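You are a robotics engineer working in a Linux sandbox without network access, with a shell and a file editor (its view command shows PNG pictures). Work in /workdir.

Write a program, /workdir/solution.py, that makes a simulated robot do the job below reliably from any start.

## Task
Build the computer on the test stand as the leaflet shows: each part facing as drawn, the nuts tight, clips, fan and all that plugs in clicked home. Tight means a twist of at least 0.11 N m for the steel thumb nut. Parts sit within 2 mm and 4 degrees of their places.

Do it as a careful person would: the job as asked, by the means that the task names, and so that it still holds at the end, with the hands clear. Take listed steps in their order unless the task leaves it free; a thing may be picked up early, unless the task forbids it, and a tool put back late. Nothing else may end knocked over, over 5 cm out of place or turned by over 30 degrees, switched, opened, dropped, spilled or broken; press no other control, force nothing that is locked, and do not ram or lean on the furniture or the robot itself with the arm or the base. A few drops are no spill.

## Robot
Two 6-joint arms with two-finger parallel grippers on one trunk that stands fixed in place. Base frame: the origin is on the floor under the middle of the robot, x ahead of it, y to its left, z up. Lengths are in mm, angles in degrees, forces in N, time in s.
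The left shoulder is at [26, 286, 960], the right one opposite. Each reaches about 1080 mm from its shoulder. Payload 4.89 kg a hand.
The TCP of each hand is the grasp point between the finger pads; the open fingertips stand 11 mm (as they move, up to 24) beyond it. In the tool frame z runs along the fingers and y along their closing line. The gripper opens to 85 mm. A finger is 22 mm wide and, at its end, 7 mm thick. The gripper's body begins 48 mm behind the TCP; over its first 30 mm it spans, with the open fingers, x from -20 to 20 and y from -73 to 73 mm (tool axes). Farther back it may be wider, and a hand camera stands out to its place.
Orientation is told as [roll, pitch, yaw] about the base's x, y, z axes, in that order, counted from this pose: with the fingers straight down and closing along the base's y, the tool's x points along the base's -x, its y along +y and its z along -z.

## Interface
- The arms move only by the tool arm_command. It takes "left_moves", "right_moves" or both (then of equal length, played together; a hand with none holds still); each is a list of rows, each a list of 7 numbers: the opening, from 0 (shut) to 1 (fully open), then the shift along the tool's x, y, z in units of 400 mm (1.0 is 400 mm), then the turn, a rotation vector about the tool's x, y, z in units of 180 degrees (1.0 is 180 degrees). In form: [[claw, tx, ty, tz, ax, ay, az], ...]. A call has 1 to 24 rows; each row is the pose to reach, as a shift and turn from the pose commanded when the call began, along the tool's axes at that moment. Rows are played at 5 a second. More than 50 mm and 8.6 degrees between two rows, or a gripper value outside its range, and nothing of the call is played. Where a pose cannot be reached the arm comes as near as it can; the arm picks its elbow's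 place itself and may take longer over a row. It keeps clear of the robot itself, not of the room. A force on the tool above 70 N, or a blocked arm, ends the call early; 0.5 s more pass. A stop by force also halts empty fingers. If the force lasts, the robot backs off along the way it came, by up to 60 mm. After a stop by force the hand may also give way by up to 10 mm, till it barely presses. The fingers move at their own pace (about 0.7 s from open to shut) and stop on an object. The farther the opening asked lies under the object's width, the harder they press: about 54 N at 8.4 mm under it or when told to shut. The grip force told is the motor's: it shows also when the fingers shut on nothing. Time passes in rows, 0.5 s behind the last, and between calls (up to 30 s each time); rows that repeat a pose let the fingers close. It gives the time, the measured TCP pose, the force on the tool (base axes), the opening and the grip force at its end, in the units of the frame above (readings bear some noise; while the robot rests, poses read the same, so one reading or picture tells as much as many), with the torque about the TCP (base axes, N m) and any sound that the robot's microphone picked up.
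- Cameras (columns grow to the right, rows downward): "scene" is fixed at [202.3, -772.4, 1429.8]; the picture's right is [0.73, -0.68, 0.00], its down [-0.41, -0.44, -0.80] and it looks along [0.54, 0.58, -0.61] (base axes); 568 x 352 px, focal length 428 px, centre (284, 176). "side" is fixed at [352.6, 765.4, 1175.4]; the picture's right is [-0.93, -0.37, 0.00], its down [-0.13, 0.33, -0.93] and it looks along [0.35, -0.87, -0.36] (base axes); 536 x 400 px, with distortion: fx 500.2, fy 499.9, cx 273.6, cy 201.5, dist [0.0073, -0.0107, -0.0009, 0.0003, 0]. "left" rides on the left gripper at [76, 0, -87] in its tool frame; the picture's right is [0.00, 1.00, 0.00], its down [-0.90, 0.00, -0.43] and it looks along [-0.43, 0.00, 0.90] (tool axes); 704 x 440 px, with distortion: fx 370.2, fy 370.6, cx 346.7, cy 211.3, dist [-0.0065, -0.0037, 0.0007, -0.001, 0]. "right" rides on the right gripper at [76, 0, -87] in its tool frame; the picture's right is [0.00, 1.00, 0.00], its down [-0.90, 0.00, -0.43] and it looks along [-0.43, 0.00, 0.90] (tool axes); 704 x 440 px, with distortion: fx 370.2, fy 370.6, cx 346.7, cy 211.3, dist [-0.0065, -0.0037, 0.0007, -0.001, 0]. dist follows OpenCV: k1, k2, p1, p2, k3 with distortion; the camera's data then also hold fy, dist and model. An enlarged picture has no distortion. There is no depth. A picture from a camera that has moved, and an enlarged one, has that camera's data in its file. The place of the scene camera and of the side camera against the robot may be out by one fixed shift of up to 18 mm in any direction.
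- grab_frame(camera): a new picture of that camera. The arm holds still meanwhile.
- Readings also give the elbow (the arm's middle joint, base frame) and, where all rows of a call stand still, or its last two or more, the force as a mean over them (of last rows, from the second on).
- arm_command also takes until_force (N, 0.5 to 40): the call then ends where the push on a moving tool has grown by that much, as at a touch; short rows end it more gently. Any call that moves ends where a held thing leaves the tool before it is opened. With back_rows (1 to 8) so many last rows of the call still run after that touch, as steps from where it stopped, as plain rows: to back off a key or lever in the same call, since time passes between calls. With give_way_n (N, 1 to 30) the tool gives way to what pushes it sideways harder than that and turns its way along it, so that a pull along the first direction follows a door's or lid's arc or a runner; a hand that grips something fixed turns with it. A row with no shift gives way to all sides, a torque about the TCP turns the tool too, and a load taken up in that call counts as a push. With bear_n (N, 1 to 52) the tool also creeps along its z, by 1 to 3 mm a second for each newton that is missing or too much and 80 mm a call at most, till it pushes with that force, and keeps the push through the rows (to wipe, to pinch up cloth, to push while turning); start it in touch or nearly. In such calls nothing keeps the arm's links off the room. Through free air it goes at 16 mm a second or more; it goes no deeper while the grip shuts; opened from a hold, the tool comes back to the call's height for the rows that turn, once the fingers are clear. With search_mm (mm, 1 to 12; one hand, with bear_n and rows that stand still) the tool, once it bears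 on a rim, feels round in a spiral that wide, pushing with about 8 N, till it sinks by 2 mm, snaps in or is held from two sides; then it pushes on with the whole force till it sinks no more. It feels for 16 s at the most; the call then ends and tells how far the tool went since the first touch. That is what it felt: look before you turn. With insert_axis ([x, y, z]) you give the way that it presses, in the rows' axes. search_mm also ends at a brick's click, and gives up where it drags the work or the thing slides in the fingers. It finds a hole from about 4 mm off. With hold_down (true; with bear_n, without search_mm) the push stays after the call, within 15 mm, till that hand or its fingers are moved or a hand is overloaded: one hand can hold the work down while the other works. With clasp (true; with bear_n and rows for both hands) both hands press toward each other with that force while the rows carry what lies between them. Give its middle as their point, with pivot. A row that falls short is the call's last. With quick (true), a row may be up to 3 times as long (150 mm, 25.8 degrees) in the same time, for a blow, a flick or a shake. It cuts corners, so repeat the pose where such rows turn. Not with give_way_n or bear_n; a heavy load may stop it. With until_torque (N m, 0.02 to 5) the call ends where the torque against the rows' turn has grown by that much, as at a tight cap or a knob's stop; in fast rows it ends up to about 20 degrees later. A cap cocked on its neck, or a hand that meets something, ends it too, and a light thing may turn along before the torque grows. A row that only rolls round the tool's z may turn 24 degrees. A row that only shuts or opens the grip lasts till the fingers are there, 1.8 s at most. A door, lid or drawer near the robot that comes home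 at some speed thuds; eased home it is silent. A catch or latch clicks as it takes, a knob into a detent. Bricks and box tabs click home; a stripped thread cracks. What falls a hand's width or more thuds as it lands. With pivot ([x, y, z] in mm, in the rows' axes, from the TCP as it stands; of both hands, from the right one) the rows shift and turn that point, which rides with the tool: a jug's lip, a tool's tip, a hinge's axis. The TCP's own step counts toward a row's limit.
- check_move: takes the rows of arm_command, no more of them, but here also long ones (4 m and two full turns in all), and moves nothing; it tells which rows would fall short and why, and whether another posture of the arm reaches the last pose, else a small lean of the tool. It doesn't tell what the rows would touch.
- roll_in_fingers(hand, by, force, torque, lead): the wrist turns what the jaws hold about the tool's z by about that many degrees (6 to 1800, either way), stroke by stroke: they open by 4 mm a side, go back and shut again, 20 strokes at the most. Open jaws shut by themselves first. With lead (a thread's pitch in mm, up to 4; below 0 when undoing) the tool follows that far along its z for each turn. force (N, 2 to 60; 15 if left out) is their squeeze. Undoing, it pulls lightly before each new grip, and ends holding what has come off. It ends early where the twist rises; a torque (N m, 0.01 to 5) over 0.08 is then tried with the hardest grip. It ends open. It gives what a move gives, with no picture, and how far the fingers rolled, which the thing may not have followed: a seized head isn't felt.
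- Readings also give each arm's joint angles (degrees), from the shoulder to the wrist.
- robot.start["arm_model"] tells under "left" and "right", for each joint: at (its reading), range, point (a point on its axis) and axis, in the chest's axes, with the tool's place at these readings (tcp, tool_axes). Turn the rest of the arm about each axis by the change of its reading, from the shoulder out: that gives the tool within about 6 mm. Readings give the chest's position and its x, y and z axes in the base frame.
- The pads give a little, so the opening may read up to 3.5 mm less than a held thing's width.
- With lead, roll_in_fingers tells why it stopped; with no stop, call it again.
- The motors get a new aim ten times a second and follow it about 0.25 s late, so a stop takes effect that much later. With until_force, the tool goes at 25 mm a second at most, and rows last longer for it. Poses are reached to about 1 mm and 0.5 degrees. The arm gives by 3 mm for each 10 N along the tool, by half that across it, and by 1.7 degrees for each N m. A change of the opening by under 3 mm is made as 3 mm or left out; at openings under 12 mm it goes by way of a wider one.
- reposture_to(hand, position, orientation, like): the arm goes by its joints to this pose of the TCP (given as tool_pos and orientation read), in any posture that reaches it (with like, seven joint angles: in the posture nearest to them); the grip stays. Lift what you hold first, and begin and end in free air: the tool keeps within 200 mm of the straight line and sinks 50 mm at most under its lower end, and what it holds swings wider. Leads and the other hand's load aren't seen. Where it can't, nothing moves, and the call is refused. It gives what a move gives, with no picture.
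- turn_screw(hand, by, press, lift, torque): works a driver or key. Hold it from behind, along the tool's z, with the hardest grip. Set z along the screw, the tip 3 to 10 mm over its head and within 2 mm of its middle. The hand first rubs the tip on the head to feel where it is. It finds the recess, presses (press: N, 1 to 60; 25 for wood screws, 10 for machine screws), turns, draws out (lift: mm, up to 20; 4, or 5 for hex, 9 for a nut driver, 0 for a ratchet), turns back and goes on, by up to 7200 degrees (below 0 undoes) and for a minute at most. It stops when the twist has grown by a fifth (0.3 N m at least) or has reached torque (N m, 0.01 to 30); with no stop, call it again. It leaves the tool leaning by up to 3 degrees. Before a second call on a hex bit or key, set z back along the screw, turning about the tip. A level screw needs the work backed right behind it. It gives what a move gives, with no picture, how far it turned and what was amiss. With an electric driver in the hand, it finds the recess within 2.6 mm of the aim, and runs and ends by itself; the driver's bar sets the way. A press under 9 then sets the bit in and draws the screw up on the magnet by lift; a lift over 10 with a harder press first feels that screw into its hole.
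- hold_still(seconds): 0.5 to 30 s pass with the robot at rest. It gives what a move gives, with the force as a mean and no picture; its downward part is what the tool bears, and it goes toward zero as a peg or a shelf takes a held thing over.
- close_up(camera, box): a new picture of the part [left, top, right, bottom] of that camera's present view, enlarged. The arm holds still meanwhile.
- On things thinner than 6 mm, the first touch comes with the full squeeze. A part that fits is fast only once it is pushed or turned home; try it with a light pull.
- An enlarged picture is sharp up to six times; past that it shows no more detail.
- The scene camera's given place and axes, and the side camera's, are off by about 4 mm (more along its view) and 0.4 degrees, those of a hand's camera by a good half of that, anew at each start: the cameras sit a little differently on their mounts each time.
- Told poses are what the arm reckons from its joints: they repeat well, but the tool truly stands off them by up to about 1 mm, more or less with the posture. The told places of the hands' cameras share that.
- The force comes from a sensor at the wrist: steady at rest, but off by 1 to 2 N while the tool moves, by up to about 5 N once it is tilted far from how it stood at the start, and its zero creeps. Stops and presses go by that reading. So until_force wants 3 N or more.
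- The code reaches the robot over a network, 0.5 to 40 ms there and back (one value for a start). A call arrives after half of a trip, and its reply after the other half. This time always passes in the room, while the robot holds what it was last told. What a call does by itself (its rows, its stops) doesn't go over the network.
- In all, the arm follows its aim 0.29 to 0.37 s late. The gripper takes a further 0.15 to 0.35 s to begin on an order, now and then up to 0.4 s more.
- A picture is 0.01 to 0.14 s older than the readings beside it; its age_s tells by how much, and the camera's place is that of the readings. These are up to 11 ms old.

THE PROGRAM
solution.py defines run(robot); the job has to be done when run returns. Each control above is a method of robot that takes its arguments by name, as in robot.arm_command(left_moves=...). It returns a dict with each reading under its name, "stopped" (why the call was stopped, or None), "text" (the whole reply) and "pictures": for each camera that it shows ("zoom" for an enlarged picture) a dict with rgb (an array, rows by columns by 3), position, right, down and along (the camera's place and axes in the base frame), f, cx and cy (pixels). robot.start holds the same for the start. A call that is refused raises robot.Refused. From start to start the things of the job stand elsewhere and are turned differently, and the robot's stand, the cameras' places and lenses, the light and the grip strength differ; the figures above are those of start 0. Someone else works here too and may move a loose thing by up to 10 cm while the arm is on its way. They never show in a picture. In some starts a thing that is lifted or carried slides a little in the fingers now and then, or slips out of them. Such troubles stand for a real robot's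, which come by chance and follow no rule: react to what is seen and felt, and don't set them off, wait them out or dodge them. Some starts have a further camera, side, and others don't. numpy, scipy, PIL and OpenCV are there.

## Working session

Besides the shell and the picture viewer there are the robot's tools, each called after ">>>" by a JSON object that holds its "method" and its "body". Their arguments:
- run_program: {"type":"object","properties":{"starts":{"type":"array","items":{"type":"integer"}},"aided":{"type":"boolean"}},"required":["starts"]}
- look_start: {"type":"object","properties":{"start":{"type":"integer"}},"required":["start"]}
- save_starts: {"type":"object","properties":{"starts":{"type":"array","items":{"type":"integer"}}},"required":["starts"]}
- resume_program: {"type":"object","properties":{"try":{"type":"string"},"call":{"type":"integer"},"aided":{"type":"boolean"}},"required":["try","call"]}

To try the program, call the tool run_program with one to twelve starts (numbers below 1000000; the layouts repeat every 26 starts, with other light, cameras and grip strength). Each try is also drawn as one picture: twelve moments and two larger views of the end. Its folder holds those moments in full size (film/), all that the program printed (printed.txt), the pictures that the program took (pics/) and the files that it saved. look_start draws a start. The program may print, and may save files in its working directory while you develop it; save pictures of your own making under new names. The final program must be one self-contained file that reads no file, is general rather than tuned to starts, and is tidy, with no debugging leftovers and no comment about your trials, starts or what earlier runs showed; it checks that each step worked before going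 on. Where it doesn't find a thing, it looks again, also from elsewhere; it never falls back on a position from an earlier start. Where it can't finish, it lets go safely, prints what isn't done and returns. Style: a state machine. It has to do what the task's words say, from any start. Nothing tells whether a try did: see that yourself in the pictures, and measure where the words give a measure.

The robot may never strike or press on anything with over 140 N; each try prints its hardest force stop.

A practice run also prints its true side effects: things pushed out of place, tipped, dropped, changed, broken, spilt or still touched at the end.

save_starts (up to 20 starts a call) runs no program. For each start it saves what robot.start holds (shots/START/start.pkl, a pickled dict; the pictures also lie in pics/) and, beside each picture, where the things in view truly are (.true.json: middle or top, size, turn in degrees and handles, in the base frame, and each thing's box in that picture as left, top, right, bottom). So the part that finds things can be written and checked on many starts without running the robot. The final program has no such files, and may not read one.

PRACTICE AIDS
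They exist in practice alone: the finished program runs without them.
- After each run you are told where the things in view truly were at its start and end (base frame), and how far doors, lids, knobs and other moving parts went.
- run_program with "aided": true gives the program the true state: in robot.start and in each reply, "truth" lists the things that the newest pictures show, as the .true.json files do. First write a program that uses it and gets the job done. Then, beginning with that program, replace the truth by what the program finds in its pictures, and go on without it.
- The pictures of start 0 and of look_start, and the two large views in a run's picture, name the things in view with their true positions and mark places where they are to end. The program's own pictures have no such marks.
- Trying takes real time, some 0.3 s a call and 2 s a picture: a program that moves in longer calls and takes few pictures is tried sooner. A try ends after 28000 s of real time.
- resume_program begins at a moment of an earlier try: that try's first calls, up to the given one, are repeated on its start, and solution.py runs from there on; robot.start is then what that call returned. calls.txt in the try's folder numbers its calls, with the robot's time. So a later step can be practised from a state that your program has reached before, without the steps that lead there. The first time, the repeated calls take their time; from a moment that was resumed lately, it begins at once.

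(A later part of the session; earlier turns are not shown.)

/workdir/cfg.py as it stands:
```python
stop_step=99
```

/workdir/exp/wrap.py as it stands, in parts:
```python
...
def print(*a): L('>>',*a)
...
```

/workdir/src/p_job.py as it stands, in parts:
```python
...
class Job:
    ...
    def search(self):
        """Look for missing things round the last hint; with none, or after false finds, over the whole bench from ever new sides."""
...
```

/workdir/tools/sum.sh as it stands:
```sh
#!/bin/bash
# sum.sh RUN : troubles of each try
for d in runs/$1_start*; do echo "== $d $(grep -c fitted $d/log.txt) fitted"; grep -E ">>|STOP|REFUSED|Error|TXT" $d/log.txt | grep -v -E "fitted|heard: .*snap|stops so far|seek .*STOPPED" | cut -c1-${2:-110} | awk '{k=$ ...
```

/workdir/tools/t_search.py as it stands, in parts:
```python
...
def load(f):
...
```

>>> {"method": "run_program", "body": {"starts": [96,97,98,99,100,101,102,103,104,105]}}

```text
start 96: the program ran to its end; ended at 2675 s after 1157 calls; force stops 0; side effects: none; picture: runs/056_start96/film.png
truly, at the start (base frame, mm): mainboard middle [908.0, 215.0, 769.0], turned -174.0 degrees; processor middle [706.0, 9.0, 756.0], turned -4.0 degrees; finned cooler middle [690.0, -100.0, 758.0], turned -86.0 degrees; steel thumb nut middle [736.0, 283.0, 745.0], turned 123.0 degrees; steel thumb nut middle [794.0, -42.0, 751.0], turned -5.0 degrees; steel thumb nut middle [621.0, -127.0, 745.0], turned -109.0 degrees; steel thumb nut middle [872.0, 28.0, 745.0], turned 51.0 degrees; storage stick middle [677.0, -479.0, 745.0], turned -112.0 degrees; cooler clip middle [632.0, 104.0, 746.0], turned -138.0 degrees; cooler clip middle [638.0, 5.0, 746.0], turned -29.0 degrees; cooler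 fan middle [668.0, -349.0, 747.0], turned 99.0 degrees; desktop memory module middle [890.0, -453.0, 764.0], turned -90.0 degrees; desktop memory module middle [890.0, -491.0, 764.0], turned -90.0 degrees; power module middle [674.0, -254.0, 745.0], turned 82.0 degrees; network card middle [892.0, -253.0, 747.0], turned 163.0 degrees; graphics card middle [881.0, -111.0, 754.0], turned 129.0 degrees
truly, at the end (base frame, mm): mainboard middle [865.0, -120.0, 773.0], turned -90.0 degrees; processor middle [913.0, -97.0, 767.0], turned -89.0 degrees; finned cooler middle [912.0, -98.0, 788.0], turned -90.0 degrees; steel thumb nut middle [948.0, -223.0, 765.0], turned 38.0 degrees; steel thumb nut middle [782.0, -223.0, 765.0], turned -128.0 degrees; steel thumb nut middle [948.0, -17.0, 765.0], turned 12.0 degrees; steel thumb nut middle [782.0, -17.0, 765.0], turned 81.0 degrees; storage stick middle [863.0, -80.0, 767.0], turned -90.0 degrees; cooler clip middle [913.0, -143.0, 793.0], turned -119.0 degrees; cooler clip middle [913.0, -51.0, 793.0], turned 119.0 degrees; cooler fan middle [912.0, -98.0, 809.0], turned 0.0 degrees; desktop memory module middle [877.0, -171.0, 777.0], turned -90.0 degrees; desktop memory module middle [878.0, -193.0, 777.0], turned -90.0 degrees; power module middle [871.0, -220.0, 780.0], turned -89.0 degrees; network card middle [831.0, -69.0, 783.0], turned -90.0 degrees; graphics card middle [804.0, -94.0, 790.0], turned -90.0 degrees
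step 19 calls 1157 t 2675 real 3183 cpu 57 mem 409

start 97: the program ran to its end; ended at 2589 s after 1103 calls; force stops 0; side effects: none; picture: runs/056_start97/film.png
truly, at the start (base frame, mm): mainboard middle [873.0, 121.0, 769.0], turned -87.0 degrees; processor middle [706.0, 24.0, 756.0], turned 5.0 degrees; finned cooler middle [653.0, -111.0, 758.0], turned 101.0 degrees; steel thumb nut middle [799.0, -115.0, 751.0], turned -49.0 degrees; steel thumb nut middle [651.0, 299.0, 745.0], turned -169.0 degrees; steel thumb nut middle [1001.0, 166.0, 745.0], turned 70.0 degrees; steel thumb nut middle [862.0, -57.0, 751.0], turned 58.0 degrees; storage stick middle [669.0, -273.0, 745.0], turned -172.0 degrees; cooler clip middle [640.0, 37.0, 746.0], turned -86.0 degrees; cooler clip middle [801.0, -59.0, 752.0], turned 142.0 degrees; cooler fan middle [690.0, -215.0, 747.0], turned -96.0 degrees; desktop memory module middle [864.0, -483.0, 764.0], turned -87.0 degrees; desktop memory module middle [866.0, -521.0, 764.0], turned -87.0 degrees; power module middle [834.0, -193.0, 751.0], turned -114.0 degrees; network card middle [742.0, -70.0, 746.0], turned 86.0 degrees; graphics card middle [634.0, -371.0, 748.0], turned -106.0 degrees
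truly, at the end (base frame, mm): mainboard middle [866.0, -119.0, 773.0], turned -90.0 degrees; processor middle [913.0, -97.0, 767.0], turned -89.0 degrees; finned cooler middle [914.0, -96.0, 788.0], turned 90.0 degrees; steel thumb nut middle [782.0, -17.0, 765.0], turned 131.0 degrees; steel thumb nut middle [948.0, -223.0, 765.0], turned -140.0 degrees; steel thumb nut middle [948.0, -17.0, 765.0], turned 86.0 degrees; steel thumb nut middle [782.0, -223.0, 765.0], turned -159.0 degrees; storage stick middle [864.0, -79.0, 767.0], turned -90.0 degrees; cooler clip middle [914.0, -143.0, 793.0], turned -119.0 degrees; cooler clip middle [914.0, -51.0, 793.0], turned 107.0 degrees; cooler fan middle [914.0, -96.0, 809.0], turned -180.0 degrees; desktop memory module middle [878.0, -171.0, 777.0], turned -90.0 degrees; desktop memory module middle [878.0, -192.0, 777.0], turned -90.0 degrees; power module middle [871.0, -219.0, 780.0], turned -90.0 degrees; network card middle [832.0, -68.0, 783.0], turned -90.0 degrees; graphics card middle [805.0, -93.0, 790.0], turned -90.0 degrees
step 19 calls 1103 t 2589 real 3132 cpu 56 mem 413

start 98: the program ran to its end; ended at 3101 s after 1336 calls; force stops 0; side effects: none; picture: runs/056_start98/film.png
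truly, at the start (base frame, mm): mainboard middle [885.0, 155.0, 769.0], turned -90.0 degrees; processor middle [657.0, 31.0, 756.0], turned -6.0 degrees; finned cooler middle [670.0, -75.0, 758.0], turned 2.0 degrees; steel thumb nut middle [797.0, -113.0, 751.0], turned -150.0 degrees; steel thumb nut middle [750.0, 116.0, 757.0], turned 84.0 degrees; steel thumb nut middle [857.0, 307.0, 745.0], turned -27.0 degrees; steel thumb nut middle [718.0, 102.0, 757.0], turned -152.0 degrees; storage stick middle [674.0, -410.0, 745.0], turned 88.0 degrees; cooler clip middle [838.0, 14.0, 750.0], turned 134.0 degrees; cooler clip middle [740.0, 294.0, 746.0], turned -170.0 degrees; cooler fan middle [695.0, -198.0, 747.0], turned 13.0 degrees; desktop memory module middle [890.0, -453.0, 764.0], turned -90.0 degrees; desktop memory module middle [890.0, -491.0, 764.0], turned -90.0 degrees; power module middle [934.0, -76.0, 751.0], turned -69.0 degrees; network card middle [893.0, -168.0, 750.0], turned -133.0 degrees; graphics card middle [1097.0, -455.0, 748.0], turned -132.0 degrees
truly, at the end (base frame, mm): mainboard middle [864.0, -120.0, 773.0], turned -90.0 degrees; processor middle [913.0, -97.0, 767.0], turned -90.0 degrees; finned cooler middle [912.0, -98.0, 788.0], turned -90.0 degrees; steel thumb nut middle [948.0, -223.0, 765.0], turned -168.0 degrees; steel thumb nut middle [782.0, -223.0, 765.0], turned -32.0 degrees; steel thumb nut middle [948.0, -17.0, 765.0], turned 5.0 degrees; steel thumb nut middle [782.0, -17.0, 765.0], turned -151.0 degrees; storage stick middle [862.0, -80.0, 767.0], turned -90.0 degrees; cooler clip middle [912.0, -52.0, 793.0], turned 41.0 degrees; cooler clip middle [912.0, -144.0, 793.0], turned -119.0 degrees;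 cooler fan middle [912.0, -98.0, 809.0], turned -91.0 degrees; desktop memory module middle [876.0, -171.0, 777.0], turned -90.0 degrees; desktop memory module middle [876.0, -193.0, 777.0], turned -90.0 degrees; power module middle [869.0, -220.0, 780.0], turned -90.0 degrees; network card middle [830.0, -69.0, 783.0], turned -90.0 degrees; graphics card middle [804.0, -94.0, 790.0], turned -90.0 degrees
step 19 calls 1336 t 3101 real 3591 cpu 75 mem 412

start 99: the program ran to its end; ended at 2650 s after 1177 calls; force stops 0; side effects: none; picture: runs/056_start99/film.png
truly, at the start (base frame, mm): mainboard middle [921.0, 285.0, 768.0], turned -13.0 degrees; processor middle [693.0, 9.0, 756.0], turned 11.0 degrees; finned cooler middle [683.0, -96.0, 758.0], turned -117.0 degrees; steel thumb nut middle [781.0, -97.0, 751.0], turned 82.0 degrees; steel thumb nut middle [670.0, 313.0, 745.0], turned 81.0 degrees; steel thumb nut middle [761.0, 45.0, 745.0], turned -147.0 degrees; steel thumb nut middle [714.0, 281.0, 745.0], turned -162.0 degrees; storage stick middle [697.0, -431.0, 745.0], turned -112.0 degrees; cooler clip middle [631.0, 96.0, 746.0], turned 8.0 degrees; cooler clip middle [625.0, 29.0, 746.0], turned 140.0 degrees; cooler fan middle [683.0, -279.0, 747.0], turned 127.0 degrees; desktop memory module middle [890.0, -453.0, 764.0], turned -90.0 degrees; desktop memory module middle [890.0, -491.0, 764.0], turned -90.0 degrees; power module middle [768.0, -253.0, 748.0], turned -90.0 degrees; network card middle [893.0, -212.0, 750.0], turned -16.0 degrees; graphics card middle [882.0, -103.0, 754.0], turned 99.0 degrees
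truly, at the end (base frame, mm): mainboard middle [864.0, -119.0, 773.0], turned -90.0 degrees; processor middle [912.0, -97.0, 767.0], turned -91.0 degrees; finned cooler middle [912.0, -98.0, 788.0], turned -90.0 degrees; steel thumb nut middle [948.0, -17.0, 765.0], turned -116.0 degrees; steel thumb nut middle [948.0, -223.0, 765.0], turned 46.0 degrees; steel thumb nut middle [782.0, -17.0, 765.0], turned -97.0 degrees; steel thumb nut middle [782.0, -223.0, 765.0], turned -127.0 degrees; storage stick middle [862.0, -79.0, 767.0], turned -90.0 degrees; cooler clip middle [912.0, -143.0, 793.0], turned -111.0 degrees; cooler clip middle [912.0, -51.0, 793.0], turned 123.0 degrees; cooler fan middle [912.0, -98.0, 809.0], turned 90.0 degrees; desktop memory module middle [876.0, -172.0, 777.0], turned -90.0 degrees; desktop memory module middle [876.0, -192.0, 777.0], turned -90.0 degrees; power module middle [869.0, -219.0, 780.0], turned -90.0 degrees; network card middle [830.0, -68.0, 783.0], turned -90.0 degrees; graphics card middle [804.0, -93.0, 790.0], turned -90.0 degrees
step 19 calls 1177 t 2650 real 3181 cpu 56 mem 414

start 100: the program ran to its end; ended at 3702 s after 1547 calls; force stops 0; side effects: none; picture: runs/056_start100/film.png
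truly, at the start (base frame, mm): mainboard middle [976.0, 295.0, 768.0], turned 3.0 degrees; processor middle [673.0, 4.0, 756.0], turned -19.0 degrees; finned cooler middle [702.0, -102.0, 758.0], turned -105.0 degrees; steel thumb nut middle [635.0, 133.0, 745.0], turned -105.0 degrees; steel thumb nut middle [748.0, 181.0, 757.0], turned 55.0 degrees; steel thumb nut middle [766.0, 289.0, 745.0], turned -14.0 degrees; steel thumb nut middle [879.0, -77.0, 751.0], turned -94.0 degrees; storage stick middle [685.0, -359.0, 745.0], turned -83.0 degrees; cooler clip middle [776.0, 46.0, 746.0], turned -118.0 degrees; cooler clip middle [688.0, 301.0, 746.0], turned 166.0 degrees; cooler fan middle [715.0, -217.0, 747.0], turned 1.0 degrees; desktop memory module middle [877.0, -460.0, 764.0], turned -90.0 degrees; desktop memory module middle [877.0, -498.0, 764.0], turned -90.0 degrees; power module middle [989.0, -379.0, 745.0], turned 82.0 degrees; network card middle [783.0, -185.0, 754.0], turned -81.0 degrees; graphics card middle [888.0, -213.0, 754.0], turned 27.0 degrees
truly, at the end (base frame, mm): mainboard middle [864.0, -119.0, 773.0], turned -90.0 degrees; processor middle [912.0, -97.0, 767.0], turned -90.0 degrees; finned cooler middle [912.0, -98.0, 788.0], turned -90.0 degrees; steel thumb nut middle [948.0, -17.0, 765.0], turned -18.0 degrees; steel thumb nut middle [782.0, -17.0, 765.0], turned -70.0 degrees; steel thumb nut middle [948.0, -223.0, 765.0], turned -47.0 degrees; steel thumb nut middle [782.0, -223.0, 765.0], turned -71.0 degrees; storage stick middle [862.0, -79.0, 767.0], turned -90.0 degrees; cooler clip middle [912.0, -143.0, 793.0], turned -71.0 degrees; cooler clip middle [912.0, -51.0, 793.0], turned 119.0 degrees; cooler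 fan middle [912.0, -98.0, 809.0], turned -90.0 degrees; desktop memory module middle [876.0, -171.0, 777.0], turned -90.0 degrees; desktop memory module middle [876.0, -193.0, 777.0], turned -90.0 degrees; power module middle [869.0, -219.0, 780.0], turned -90.0 degrees; network card middle [830.0, -69.0, 783.0], turned -90.0 degrees; graphics card middle [804.0, -94.0, 790.0], turned -90.0 degrees
step 19 calls 1547 t 3702 real 4097 cpu 200 mem 567

start 101: the program ran to its end; ended at 2823 s after 1228 calls; force stops 1, the hardest at 99 N; side effects: none; picture: runs/056_start101/film.png
truly, at the start (base frame, mm): mainboard middle [906.0, 260.0, 768.0], turned -68.0 degrees; processor middle [711.0, 23.0, 756.0], turned -1.0 degrees; finned cooler middle [695.0, -106.0, 758.0], turned -86.0 degrees; steel thumb nut middle [734.0, 150.0, 757.0], turned 115.0 degrees; steel thumb nut middle [872.0, -43.0, 751.0], turned 60.0 degrees; steel thumb nut middle [826.0, -59.0, 751.0], turned -107.0 degrees; steel thumb nut middle [728.0, 325.0, 745.0], turned -67.0 degrees; storage stick middle [677.0, -272.0, 745.0], turned -12.0 degrees; cooler clip middle [663.0, 296.0, 746.0], turned 61.0 degrees; cooler clip middle [864.0, -113.0, 752.0], turned 106.0 degrees; cooler fan middle [654.0, -210.0, 747.0], turned 86.0 degrees; desktop memory module middle [890.0, -453.0, 764.0], turned -90.0 degrees; desktop memory module middle [890.0, -491.0, 764.0], turned -90.0 degrees; power module middle [870.0, -226.0, 751.0], turned 115.0 degrees; network card middle [929.0, -80.0, 750.0], turned -80.0 degrees; graphics card middle [892.0, -622.0, 748.0], turned -134.0 degrees
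truly, at the end (base frame, mm): mainboard middle [865.0, -119.0, 773.0], turned -90.0 degrees; processor middle [912.0, -97.0, 767.0], turned -90.0 degrees; finned cooler middle [913.0, -97.0, 788.0], turned -90.0 degrees; steel thumb nut middle [948.0, -17.0, 765.0], turned -161.0 degrees; steel thumb nut middle [782.0, -17.0, 765.0], turned 102.0 degrees; steel thumb nut middle [782.0, -223.0, 765.0], turned -101.0 degrees; steel thumb nut middle [948.0, -223.0, 765.0], turned -91.0 degrees; storage stick middle [863.0, -79.0, 767.0], turned -90.0 degrees; cooler clip middle [913.0, -143.0, 793.0], turned 59.0 degrees; cooler clip middle [913.0, -51.0, 793.0], turned 82.0 degrees; cooler fan middle [913.0, -97.0, 809.0], turned -1.0 degrees; desktop memory module middle [877.0, -171.0, 777.0], turned -90.0 degrees; desktop memory module middle [877.0, -192.0, 777.0], turned -90.0 degrees; power module middle [870.0, -219.0, 780.0], turned -90.0 degrees; network card middle [831.0, -69.0, 783.0], turned -90.0 degrees; graphics card middle [804.0, -94.0, 790.0], turned -90.0 degrees
step 19 calls 1228 t 2823 real 3361 cpu 57 mem 415

start 102: the program ran to its end; ended at 2406 s after 1042 calls; force stops 0; side effects: none; picture: runs/056_start102/film.png
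truly, at the start (base frame, mm): mainboard middle [885.0, 155.0, 769.0], turned -90.0 degrees; processor middle [713.0, 30.0, 756.0], turned -4.0 degrees; finned cooler middle [690.0, -100.0, 758.0], turned -86.0 degrees; steel thumb nut middle [707.0, 288.0, 745.0], turned 83.0 degrees; steel thumb nut middle [621.0, 95.0, 745.0], turned -57.0 degrees; steel thumb nut middle [653.0, 5.0, 745.0], turned 22.0 degrees; steel thumb nut middle [812.0, 301.0, 745.0], turned 133.0 degrees; storage stick middle [669.0, -305.0, 745.0], turned -57.0 degrees; cooler clip middle [632.0, 193.0, 746.0], turned -166.0 degrees; cooler clip middle [810.0, -60.0, 752.0], turned 75.0 degrees; cooler fan middle [696.0, -206.0, 747.0], turned -81.0 degrees; desktop memory module middle [890.0, -453.0, 764.0], turned -90.0 degrees; desktop memory module middle [890.0, -491.0, 764.0], turned -90.0 degrees; power module middle [819.0, -549.0, 745.0], turned -96.0 degrees; network card middle [677.0, -454.0, 744.0], turned -112.0 degrees; graphics card middle [822.0, -173.0, 754.0], turned 162.0 degrees
truly, at the end (base frame, mm): mainboard middle [865.0, -120.0, 773.0], turned -90.0 degrees; processor middle [913.0, -97.0, 767.0], turned -90.0 degrees; finned cooler middle [913.0, -98.0, 788.0], turned -90.0 degrees; steel thumb nut middle [782.0, -223.0, 765.0], turned 108.0 degrees; steel thumb nut middle [948.0, -17.0, 765.0], turned 37.0 degrees; steel thumb nut middle [782.0, -17.0, 765.0], turned -63.0 degrees; steel thumb nut middle [948.0, -223.0, 765.0], turned 114.0 degrees; storage stick middle [863.0, -80.0, 767.0], turned -90.0 degrees; cooler clip middle [913.0, -144.0, 793.0], turned -121.0 degrees; cooler clip middle [913.0, -52.0, 793.0], turned 80.0 degrees; cooler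 fan middle [913.0, -98.0, 809.0], turned -180.0 degrees; desktop memory module middle [877.0, -172.0, 777.0], turned -90.0 degrees; desktop memory module middle [877.0, -193.0, 777.0], turned -90.0 degrees; power module middle [870.0, -220.0, 780.0], turned -90.0 degrees; network card middle [831.0, -69.0, 783.0], turned -90.0 degrees; graphics card middle [805.0, -94.0, 790.0], turned -90.0 degrees
step 19 calls 1042 t 2406 real 2987 cpu 53 mem 407

start 103: the program ran to its end; ended at 2925 s after 1284 calls; force stops 0; side effects: none; picture: runs/056_start103/film.png
truly, at the start (base frame, mm): mainboard middle [969.0, 275.0, 770.0], turned -13.0 degrees; processor middle [710.0, 3.0, 756.0], turned 4.0 degrees; finned cooler middle [719.0, -109.0, 758.0], turned 53.0 degrees; steel thumb nut middle [749.0, 295.0, 745.0], turned 33.0 degrees; steel thumb nut middle [646.0, 33.0, 745.0], turned 8.0 degrees; steel thumb nut middle [829.0, 48.0, 745.0], turned 34.0 degrees; steel thumb nut middle [638.0, 242.0, 747.0], turned -114.0 degrees; storage stick middle [699.0, -422.0, 745.0], turned -80.0 degrees; cooler clip middle [698.0, 309.0, 746.0], turned -179.0 degrees; cooler clip middle [637.0, 296.0, 746.0], turned -176.0 degrees; cooler fan middle [678.0, -284.0, 747.0], turned -54.0 degrees; desktop memory module middle [890.0, -453.0, 764.0], turned -90.0 degrees; desktop memory module middle [890.0, -491.0, 764.0], turned -90.0 degrees; power module middle [698.0, -465.0, 752.0], turned -80.0 degrees; network card middle [1076.0, -451.0, 744.0], turned -57.0 degrees; graphics card middle [941.0, -352.0, 777.0], turned -90.0 degrees
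truly, at the end (base frame, mm): mainboard middle [865.0, -119.0, 773.0], turned -90.0 degrees; processor middle [913.0, -97.0, 767.0], turned -90.0 degrees; finned cooler middle [914.0, -97.0, 788.0], turned -90.0 degrees; steel thumb nut middle [948.0, -223.0, 765.0], turned 44.0 degrees; steel thumb nut middle [948.0, -17.0, 765.0], turned -35.0 degrees; steel thumb nut middle [782.0, -17.0, 765.0], turned 162.0 degrees; steel thumb nut middle [782.0, -223.0, 765.0], turned 25.0 degrees; storage stick middle [863.0, -79.0, 767.0], turned -90.0 degrees; cooler clip middle [913.0, -51.0, 793.0], turned 122.0 degrees; cooler clip middle [913.0, -143.0, 793.0], turned -118.0 degrees; cooler fan middle [914.0, -97.0, 809.0], turned -90.0 degrees; desktop memory module middle [877.0, -171.0, 777.0], turned -90.0 degrees; desktop memory module middle [877.0, -192.0, 777.0], turned -90.0 degrees; power module middle [870.0, -219.0, 780.0], turned -91.0 degrees; network card middle [832.0, -68.0, 783.0], turned -90.0 degrees; graphics card middle [805.0, -93.0, 790.0], turned -90.0 degrees
step 19 calls 1284 t 2925 real 3441 cpu 73 mem 510

start 104: the program ran to its end; ended at 1955 s after 771 calls; force stops 0; side effects: none; picture: runs/056_start104/film.png
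truly, at the start (base frame, mm): mainboard middle [836.0, 263.0, 766.0], turned 94.0 degrees; processor middle [699.0, 20.0, 756.0], turned 1.0 degrees; finned cooler middle [685.0, -168.0, 758.0], turned 89.0 degrees; steel thumb nut middle [649.0, 299.0, 745.0], turned 78.0 degrees; steel thumb nut middle [627.0, -105.0, 745.0], turned 45.0 degrees; steel thumb nut middle [637.0, 115.0, 745.0], turned 32.0 degrees; steel thumb nut middle [632.0, -62.0, 745.0], turned 166.0 degrees; storage stick middle [693.0, -298.0, 745.0], turned -86.0 degrees; cooler clip middle [807.0, -142.0, 752.0], turned 101.0 degrees; cooler clip middle [638.0, 160.0, 746.0], turned 169.0 degrees; cooler fan middle [676.0, -454.0, 747.0], turned 30.0 degrees; desktop memory module middle [890.0, -453.0, 764.0], turned -90.0 degrees; desktop memory module middle [890.0, -491.0, 764.0], turned -90.0 degrees; power module middle [924.0, -538.0, 745.0], turned -109.0 degrees; network card middle [1029.0, -461.0, 744.0], turned -151.0 degrees; graphics card middle [719.0, -553.0, 748.0], turned -20.0 degrees
truly, at the end (base frame, mm): mainboard middle [865.0, -121.0, 773.0], turned -90.0 degrees; processor middle [699.0, 20.0, 756.0], turned 1.0 degrees; finned cooler middle [685.0, -168.0, 758.0], turned 89.0 degrees; steel thumb nut middle [649.0, 299.0, 745.0], turned 78.0 degrees; steel thumb nut middle [948.0, -17.0, 769.0], turned 119.0 degrees; steel thumb nut middle [637.0, 115.0, 745.0], turned 32.0 degrees; steel thumb nut middle [782.0, -17.0, 765.0], turned 67.0 degrees; storage stick middle [693.0, -298.0, 745.0], turned -86.0 degrees; cooler clip middle [719.0, 91.0, 759.0], turned -120.0 degrees; cooler clip middle [638.0, 160.0, 746.0], turned 169.0 degrees; cooler fan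 middle [676.0, -454.0, 747.0], turned 30.0 degrees; desktop memory module middle [890.0, -453.0, 764.0], turned -90.0 degrees; desktop memory module middle [890.0, -491.0, 764.0], turned -90.0 degrees; power module middle [924.0, -538.0, 745.0], turned -109.0 degrees; network card middle [1029.0, -461.0, 744.0], turned -151.0 degrees; graphics card middle [719.0, -553.0, 748.0], turned -20.0 degrees
step 2 calls 771 t 1955 real 1929 cpu 235 mem 559

start 105: the program ran to its end; ended at 2815 s after 1225 calls; force stops 0; side effects: none; picture: runs/056_start105/film.png
truly, at the start (base frame, mm): mainboard middle [866.0, 203.0, 769.0], turned -90.0 degrees; processor middle [711.0, 21.0, 756.0], turned 15.0 degrees; finned cooler middle [680.0, -163.0, 758.0], turned -180.0 degrees; steel thumb nut middle [663.0, 156.0, 757.0], turned 120.0 degrees; steel thumb nut middle [657.0, 288.0, 745.0], turned -19.0 degrees; steel thumb nut middle [744.0, 115.0, 757.0], turned 90.0 degrees; steel thumb nut middle [880.0, -108.0, 751.0], turned -22.0 degrees; storage stick middle [648.0, -66.0, 745.0], turned -102.0 degrees; cooler clip middle [778.0, 56.0, 746.0], turned -116.0 degrees; cooler clip middle [837.0, -191.0, 752.0], turned -97.0 degrees; cooler fan middle [672.0, -414.0, 747.0], turned -155.0 degrees; desktop memory module middle [890.0, -453.0, 764.0], turned -90.0 degrees; desktop memory module middle [890.0, -491.0, 764.0], turned -90.0 degrees; power module middle [706.0, -329.0, 745.0], turned 37.0 degrees; network card middle [934.0, -174.0, 750.0], turned -171.0 degrees; graphics card middle [725.0, -271.0, 757.0], turned -2.0 degrees
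truly, at the end (base frame, mm): mainboard middle [865.0, -120.0, 773.0], turned -90.0 degrees; processor middle [912.0, -98.0, 767.0], turned -90.0 degrees; finned cooler middle [912.0, -98.0, 788.0], turned 90.0 degrees; steel thumb nut middle [782.0, -223.0, 765.0], turned 112.0 degrees; steel thumb nut middle [948.0, -223.0, 765.0], turned -5.0 degrees; steel thumb nut middle [948.0, -17.0, 765.0], turned -131.0 degrees; steel thumb nut middle [782.0, -17.0, 765.0], turned 72.0 degrees; storage stick middle [863.0, -80.0, 767.0], turned -90.0 degrees; cooler clip middle [913.0, -52.0, 793.0], turned 119.0 degrees; cooler clip middle [913.0, -144.0, 793.0], turned -129.0 degrees; cooler fan middle [912.0, -98.0, 809.0], turned -180.0 degrees; desktop memory module middle [876.0, -172.0, 777.0], turned -90.0 degrees; desktop memory module middle [876.0, -194.0, 777.0], turned -90.0 degrees; power module middle [869.0, -220.0, 780.0], turned -90.0 degrees; network card middle [831.0, -70.0, 783.0], turned -90.0 degrees; graphics card middle [804.0, -95.0, 790.0], turned -90.0 degrees
step 19 calls 1225 t 2815 real 3290 cpu 70 mem 539
```

```bash
cd /workdir; bash tools/sum.sh 056 120
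```

```text
== runs/056_start100 19 fitted
[250] >> insert: the thumb nut has not entered its seat
   x2
[336] STOP stopped in row 3 (left hand): the held thing left the tool; the commanded pose is now the measured one
[336] >> insert: the left arm was stopped: stopped in row 3 (left hand): the held thing left the tool; the commanded pos
[359] STOP stopped in row 7 (left hand): the held thing left the tool; the commanded pose is now the measured one
[359] >> pick: the left arm was stopped: stopped in row 7 (left hand): the held thing left the tool; the commanded pose 
[382] STOP stopped in row 7 (left hand): the held thing left the tool; the commanded pose is now the measured one
[382] >> pick: the left arm was stopped: stopped in row 7 (left hand): the held thing left the tool; the commanded pose 
[405] STOP stopped in row 7 (left hand): the held thing left the tool; the commanded pose is now the measured one
[405] >> pick: the left arm was stopped: stopped in row 7 (left hand): the held thing left the tool; the commanded pose 
[428] STOP stopped in row 7 (left hand): the held thing left the tool; the commanded pose is now the measured one
[428] >> pick: the left arm was stopped: stopped in row 7 (left hand): the held thing left the tool; the commanded pose 
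[451] STOP stopped in row 7 (left hand): the held thing left the tool; the commanded pose is now the measured one
[451] >> pick: the left arm was stopped: stopped in row 7 (left hand): the held thing left the tool; the commanded pose 
[475] STOP stopped in row 7 (left hand): the held thing left the tool; the commanded pose is now the measured one
[475] >> pick: the left arm was stopped: stopped in row 7 (left hand): the held thing left the tool; the commanded pose 
[498] STOP stopped in row 7 (left hand): the held thing left the tool; the commanded pose is now the measured one
[498] >> pick: the left arm was stopped: stopped in row 7 (left hand): the held thing left the tool; the commanded pose 
[521] STOP stopped in row 7 (left hand): the held thing left the tool; the commanded pose is now the measured one
[521] >> pick: the left arm was stopped: stopped in row 7 (left hand): the held thing left the tool; the commanded pose 
[544] STOP stopped in row 7 (left hand): the held thing left the tool; the commanded pose is now the measured one
[544] >> pick: the left arm was stopped: stopped in row 7 (left hand): the held thing left the tool; the commanded pose 
[567] STOP stopped in row 7 (left hand): the held thing left the tool; the commanded pose is now the measured one
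[567] >> pick: the left arm was stopped: stopped in row 7 (left hand): the held thing left the tool; the commanded pose 
[590] STOP stopped in row 7 (left hand): the held thing left the tool; the commanded pose is now the measured one
[590] >> pick: the left arm was stopped: stopped in row 7 (left hand): the held thing left the tool; the commanded pose 
[616] >> insert: the thumb nut has slid in the fingers
[649] >> insert: the thumb nut has not entered its seat
   x3
[1144] >> pick: the cooler clip is no longer where it was
== runs/056_start101 19 fitted
[220] >> insert: the thumb nut has not entered its seat
   x5
[953] STOP stopped in row 3 (right hand): the force on the tool passed its limit at 99 N (the readings are from after th
[953]      at [-0.7 -2.1  0.5] [-0.3  0.1  0.1] F [-2.6  0.8  5.5] STOPPED
[959] >> check: the memory module is not in its seat
[970] TXT heard: pop
== runs/056_start102 19 fitted
[273] >> insert: the thumb nut has not entered its seat
   x2
== runs/056_start103 19 fitted
[261] >> insert: the thumb nut has not entered its seat
   x5
[674] >> pick: the processor is no longer where it was
[719] >> insert: the processor has not entered its seat
[735] >> pick: the processor is no longer where it was
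[1082] >> pass_over: the network card has slid in the fingers
[1105] >> insert: the network card has slid in the fingers
== runs/056_start104 2 fitted
[238] >> insert: the thumb nut has not entered its seat
   x4
[323] STOP stopped in row 3 (left hand): the held thing left the tool; the commanded pose is now the measured one
[323] >> insert: the left arm was stopped: stopped in row 3 (left hand): the held thing left the tool; the commanded pos
[347] STOP stopped in row 7 (left hand): the held thing left the tool; the commanded pose is now the measured one
[347] >> pick: the left arm was stopped: stopped in row 7 (left hand): the held thing left the tool; the commanded pose 
[370] STOP stopped in row 7 (left hand): the held thing left the tool; the commanded pose is now the measured one
[370] >> pick: the left arm was stopped: stopped in row 7 (left hand): the held thing left the tool; the commanded pose 
[395] STOP stopped in row 7 (left hand): the held thing left the tool; the commanded pose is now the measured one
[395] >> pick: the left arm was stopped: stopped in row 7 (left hand): the held thing left the tool; the commanded pose 
[419] STOP stopped in row 7 (left hand): the held thing left the tool; the commanded pose is now the measured one
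[419] >> pick: the left arm was stopped: stopped in row 7 (left hand): the held thing left the tool; the commanded pose 
[443] STOP stopped in row 7 (left hand): the held thing left the tool; the commanded pose is now the measured one
[443] >> pick: the left arm was stopped: stopped in row 7 (left hand): the held thing left the tool; the commanded pose 
[466] STOP stopped in row 7 (left hand): the held thing left the tool; the commanded pose is now the measured one
[466] >> pick: the left arm was stopped: stopped in row 7 (left hand): the held thing left the tool; the commanded pose 
[491] STOP stopped in row 7 (left hand): the held thing left the tool; the commanded pose is now the measured one
[491] >> pick: the left arm was stopped: stopped in row 7 (left hand): the held thing left the tool; the commanded pose 
[514] STOP stopped in row 7 (left hand): the held thing left the tool; the commanded pose is now the measured one
[514] >> pick: the left arm was stopped: stopped in row 7 (left hand): the held thing left the tool; the commanded pose 
[538] STOP stopped in row 7 (left hand): the held thing left the tool; the commanded pose is now the measured one
[538] >> pick: the left arm was stopped: stopped in row 7 (left hand): the held thing left the tool; the commanded pose 
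[561] STOP stopped in row 7 (left hand): the held thing left the tool; the commanded pose is now the measured one
[561] >> pick: the left arm was stopped: stopped in row 7 (left hand): the held thing left the tool; the commanded pose 
[590] STOP stopped in row 7 (left hand): the held thing left the tool; the commanded pose is now the measured one
[590] >> pick: the left arm was stopped: stopped in row 7 (left hand): the held thing left the tool; the commanded pose 
[613] STOP stopped in row 7 (left hand): the held thing left the tool; the commanded pose is now the measured one
[613] >> pick: the left arm was stopped: stopped in row 7 (left hand): the held thing left the tool; the commanded pose 
[633] STOP stopped in row 7 (right hand): the held thing left the tool; the commanded pose is now the measured one
[633] >> pick: the right arm was stopped: stopped in row 7 (right hand): the held thing left the tool; the commanded pos
[654] STOP stopped in row 7 (left hand): the held thing left the tool; the commanded pose is now the measured one
[654] >> pick: the left arm was stopped: stopped in row 7 (left hand): the held thing left the tool; the commanded pose 
[674] STOP stopped in row 7 (right hand): the held thing left the tool; the commanded pose is now the measured one
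[674] >> pick: the right arm was stopped: stopped in row 7 (right hand): the held thing left the tool; the commanded pos
[694] STOP stopped in row 7 (left hand): the held thing left the tool; the commanded pose is now the measured one
[694] >> pick: the left arm was stopped: stopped in row 7 (left hand): the held thing left the tool; the commanded pose 
[717] STOP stopped in row 7 (left hand): the held thing left the tool; the commanded pose is now the measured one
[717] >> pick: the left arm was stopped: stopped in row 7 (left hand): the held thing left the tool; the commanded pose 
[741] STOP stopped in row 7 (left hand): the held thing left the tool; the commanded pose is now the measured one
[741] >> pick: the left arm was stopped: stopped in row 7 (left hand): the held thing left the tool; the commanded pose 
[764] STOP stopped in row 7 (left hand): the held thing left the tool; the commanded pose is now the measured one
[764] >> pick: the left arm was stopped: stopped in row 7 (left hand): the held thing left the tool; the commanded pose 
[764] >> not done: thumb nut, thumb nut, thumb nut, processor, storage stick, cooler, cooler clip, cooler clip, fan, mem
== runs/056_start105 19 fitted
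[274] >> insert: the thumb nut has not entered its seat
   x6
== runs/056_start96 19 fitted
[190] >> insert: the thumb nut has not entered its seat
[415] STOP stopped in row 7 (left hand): the held thing left the tool; the commanded pose is now the measured one
[525] >> insert: the thumb nut has not entered its seat
   x2
[1070] >> insert: the beeper has slid in the fingers
== runs/056_start97 19 fitted
[315] >> insert: the thumb nut has not entered its seat
== runs/056_start98 19 fitted
[90] >> pick: the power module is no longer where it was
[124] >> pick: the cooler clip is no longer where it was
[231] >> insert: the thumb nut has not entered its seat
   x2
[325] >> insert: the thumb nut has slid in the fingers
[359] >> insert: the thumb nut has not entered its seat
   x3
[789] >> pick: the processor is no longer where it was
[832] >> insert: the processor has not entered its seat
== runs/056_start99 19 fitted
```

```bash
cd /workdir; cp old/clean_ctx19a.py solution.py; cmp solution.py old/clean_ctx19a.py && echo restored; stat -c '%y %n' runs/056_start104/log.txt runs/056_start100/log.txt; tools/lg 056_start104 222 240 130; echo ...; tools/lg 056_start104 305 350 130
```

```text
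restored
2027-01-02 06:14:25.884552171 +0000 runs/056_start104/log.txt
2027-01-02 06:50:53.885855696 +0000 runs/056_start100/log.txt
[222]      at [ 0.7 -0.8  3.8] [-0.3  0.   0. ] F [-0.9  1.3 10.5] 
[223]      at [ 0.6 -0.8  3.8] [-0.5 -0.1 -0. ] F [ 0.9 -0.7  9.4] 
[225]      seek [ 3.7 -2.3  3.8] [-0.4  0.4 -0.1] F [-1.1 -0.6  2.9] 
[227]      seek [-3.2  0.5  3.8] [-0.5  0.2 -0.1] F [ 0.9 -2.5  3.5] 
[229]      seek [0.3 1.5 1.3] [-0.5  0.5 -0.1] F [-1.5 -3.9  0.4] 
[229]   seek True
[230]      at [0.3 1.  0.5] [-0.3  0.2 -0. ] F [-2.  -0.3  5.3] 
[232]      seek [1.  0.9 0.5] [-0.4  0.7 -0.1] F [ 1.3 -1.4  0.3] STOPPED
[234]      seek [0.4 1.1 0.2] [-0.6 -0.6 -0.2] F [ 0.6 -1.5 -0.4] STOPPED
[236]      seek [0.2 0.4 0.2] [ 0.2 -0.1 -0.1] F [3.5 2.9 7.5] 
[237]      at [0.2 0.9 0.2] [-0.2 -0.1 -0.2] F [ 1.  -3.3  8.7] 
[238] >> insert: the thumb nut has not entered its seat
[239] INSERT thumb nut step 2 t=519 cpu=25 l4/t20/w16 in part [-4.1 -0.1 30.1][179.6  19.6 179.8]
...
[306]   feel {'until_force': 4.0} True [ 0.4 -0.   7.8] F [-0.3  0.2  0.9]
[307]      at [-0.6  0.9  0.1] [0.1 0.  0.1] F [-1.8  0.3  5.3] 
[309]      seek [0.2 0.6 0.4] [0.1 0.3 0. ] F [ 1.1 -0.2  0.7] STOPPED
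[311]      seek [0.1 0.8 0.4] [-0.3 -0.3 -0. ] F [-0.2 -0.7  0.8] STOPPED
[313]      seek [0.  0.5 0.4] [ 0.4 -0.3  0.3] F [2.9 8.  8.4] 
[314]      at [0.1 0.7 0.3] [ 0.  -0.1  0.1] F [-0.3  1.5  9.5] 
[315] >> insert: the thumb nut has not entered its seat
[316] INSERT thumb nut step 2 t=673 cpu=28 l4/t20/w16 in part [-4.4 -0.2 30. ][179.2  19.8 179.7]
[321]   register [-0.8  1.7  1.1] [-0.1  0.1  0. ]
[321]   register [-1.4  0.8  0.2] [-0.  -0.2 -0.4]
[321]   held 2 0.69 change in tool [-0.2  0.1  0.9] [ 0.2 -0.6  0.1]
[323] STOP stopped in row 3 (left hand): the held thing left the tool; the commanded pose is now the measured one
[323] >> insert: the left arm was stopped: stopped in row 3 (left hand): the held thing left the tool; the commanded pose is now t
[324] CHOOSE  step 2 t=691 cpu=29 
[324] SEARCH  step 2 t=691 cpu=29 
[331]   discovered [('thumb nut', 0.45, [-103, 83, 28])] missing []
[331] CHOOSE  step 2 t=709 cpu=38 
[331] LOCATE thumb nut step 2 t=709 cpu=38 
[337]   relocate thumb nut True 0.48 [-103.4   83.7   24. ][ 0.3 -2.  95.7] moved [ 0.3 -0.1  1.3] err 
[337]   way_to_seat l15/t22/w16 in part [-2.9  0.  27.6][180.  20. 180.] 0.8s
[337] PICK thumb nut step 2 t=732 cpu=40 
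[342]   pregrasp [ 0.2 -0.6 -0. ] open 30.0
[345]   feel {'until_force': 6} False [ 0.3 -1.  -0.3] F [-0.6 -0.6  0.8]
[346]   grips True 14.8 16.0
[347] STOP stopped in row 7 (left hand): the held thing left the tool; the commanded pose is now the measured one
[347] >> pick: the left arm was stopped: stopped in row 7 (left hand): the held thing left the tool; the commanded pose is now the
[348] CHOOSE  step 2 t=759 cpu=40 
[348] SEARCH  step 2 t=759 cpu=40 
```

```bash
cd /workdir; export OMP_NUM_THREADS=1; cat > /tmp/t2.py <<'E'
import pickle,glob,sys,numpy as np,cv2
d,a,b,hand=sys.argv[1],int(sys.argv[2]),int(sys.argv[3]),sys.argv[4]
for name in sorted(glob.glob(f'/workdir/runs/{d}/replies*.pkl')):
    f=open(name,'rb')
    try:
        while 1:
            n,k,r=pickle.load(f)
            if a<=n<=b and hand+'_tool_pos' in r:
                print(n,k[:5],r[hand+'_tool_pos'],r[hand+'_ft_force'],r[hand+'_opening'],str(r['stopped'])[:40])
            if a<=n<=b and 'zoom' in r['pictures']: cv2.imwrite(f'/tmp/z{n}.png',cv2.imdecode(r['pictures']['zoom']['rgb'],1)[...,::-1])
    except EOFError: pass
E
rm -f /tmp/z*.png; python /tmp/t2.py 056_start104 313 324 left;  python /tmp/t2.py 056_start104 345 348 left; ls /tmp/z*; python - <<'E'
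import re,glob,numpy as np
# spread of the three probes
for f in sorted(glob.glob('/workdir/runs/056*/log.txt')):
    L=open(f).read().split('\n'); out=[]
    for i,l in enumerate(L):
        if 'INSERT thumb nut' in l:
            blk=[]
            for x in L[i+1:i+80]:
                if re.match(r'\[\d+\] [A-Z]{4}',x) and 'STOP' not in x[:12]: break
                blk.append(x)
            k=max([j for j,x in enumerate(blk) if re.search(r'seek (True|False)',x)],default=-1)
            P=[np.array(re.search(r'seek \[([^\]]*)\]',x)[1].split(),float) for x in blk[k+1:] if 'seek [' in x]
            if P: out.append(f"{len(P)}:{max(np.hypot(*(p-q)[:2]) for p in P for q in P):.1f}/{max(np.hypot(*p[:2]) for p in P):.1f}")
    print(f[14:26],' '.join(out))
E
```

```text
313 arm_c [944.1, -15.8, 794.1] [2.9, 8.0, 8.4] 14.8 None
314 arm_c [944.2, -15.6, 794.0] [-0.3, 1.5, 9.5] 14.8 None
315 arm_c [944.3, -15.6, 794.0] [-1.0, 0.5, 3.2] 14.8 None
316 arm_c [944.5, -15.6, 794.2] [6.4, -3.1, -23.7] 14.8 None
317 arm_c [944.3, -15.6, 794.3] [10.7, -5.2, -21.5] 14.8 None
319 arm_c [944.2, -15.5, 794.5] [10.0, -4.5, -21.8] 14.8 None
321 arm_c [943.9, -15.4, 794.6] [9.8, -4.4, -21.0] 14.8 None
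322 arm_c [943.8, -15.5, 795.1] [10.0, -2.8, -28.4] 14.8 None
323 arm_c [942.8, -17.6, 822.1] [-0.8, -0.1, 0.9] 0.0 stopped in row 3 (left hand): the held t
324 arm_c [942.7, -17.4, 839.7] [0.1, -0.1, -0.2] 0.0 None
345 arm_c [945.1, -16.6, 791.3] [-0.6, -0.6, 0.8] 29.5 None
346 arm_c [945.5, -15.9, 791.4] [1.2, 2.0, 1.0] 14.8 None
347 arm_c [944.6, -16.6, 827.7] [-0.7, -0.3, 0.5] 0.0 stopped in row 7 (left hand): the held t
348 arm_c [944.8, -16.4, 844.9] [-0.6, -0.2, 0.1] 0.0 None
/tmp/z.py
/tmp/z318.png
/tmp/z320.png
056_start100 3:0.2/0.9 3:0.2/1.0 3:0.2/0.6 3:1.0/0.7 1:0.0/1.6 3:0.0/1.5 3:0.2/0.2 3:0.2/1.9 3:0.2/1.4
056_start101 2:0.2/0.4 3:0.9/0.8 3:0.1/0.8 3:0.2/0.4 3:0.3/0.2 3:0.4/0.3 2:0.9/1.0 3:0.3/1.0 3:0.4/1.7
056_start102 3:0.3/1.3 3:0.1/0.4 3:1.3/1.0 3:0.2/0.7 3:0.2/1.1 3:0.2/0.4
056_start103 3:0.2/1.2 3:0.2/1.5 3:0.2/0.3 3:0.2/1.2 3:0.3/0.4 3:0.2/1.1 2:0.2/0.4 2:0.1/1.1 3:0.3/1.6
056_start104 3:0.2/0.3 3:0.9/1.3 3:0.3/1.4 3:0.2/1.8 3:0.3/0.8
056_start105 3:0.2/1.7 3:0.4/1.7 3:0.2/1.7 3:0.2/1.7 3:0.3/1.1 3:0.4/1.4 3:0.9/1.1 3:0.3/1.4 3:0.2/0.5 3:0.2/0.7
056_start96/ 3:0.9/1.0 3:0.2/1.3 3:0.2/0.6 3:0.4/1.4 2:0.2/0.9 2:0.2/1.0 3:0.3/0.8
056_start97/ 3:0.3/2.6 3:0.2/1.3 3:0.3/1.6 3:0.2/2.1 3:0.2/0.3
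056_start98/ 3:0.1/0.4 3:1.2/1.2 3:0.3/0.9 3:0.3/0.5 3:0.2/0.1 3:0.3/0.6 3:0.3/0.3 3:0.2/2.8 3:0.3/0.9
056_start99/ 3:0.1/2.5 3:0.2/0.2 3:0.2/2.4 3:0.4/2.1
```

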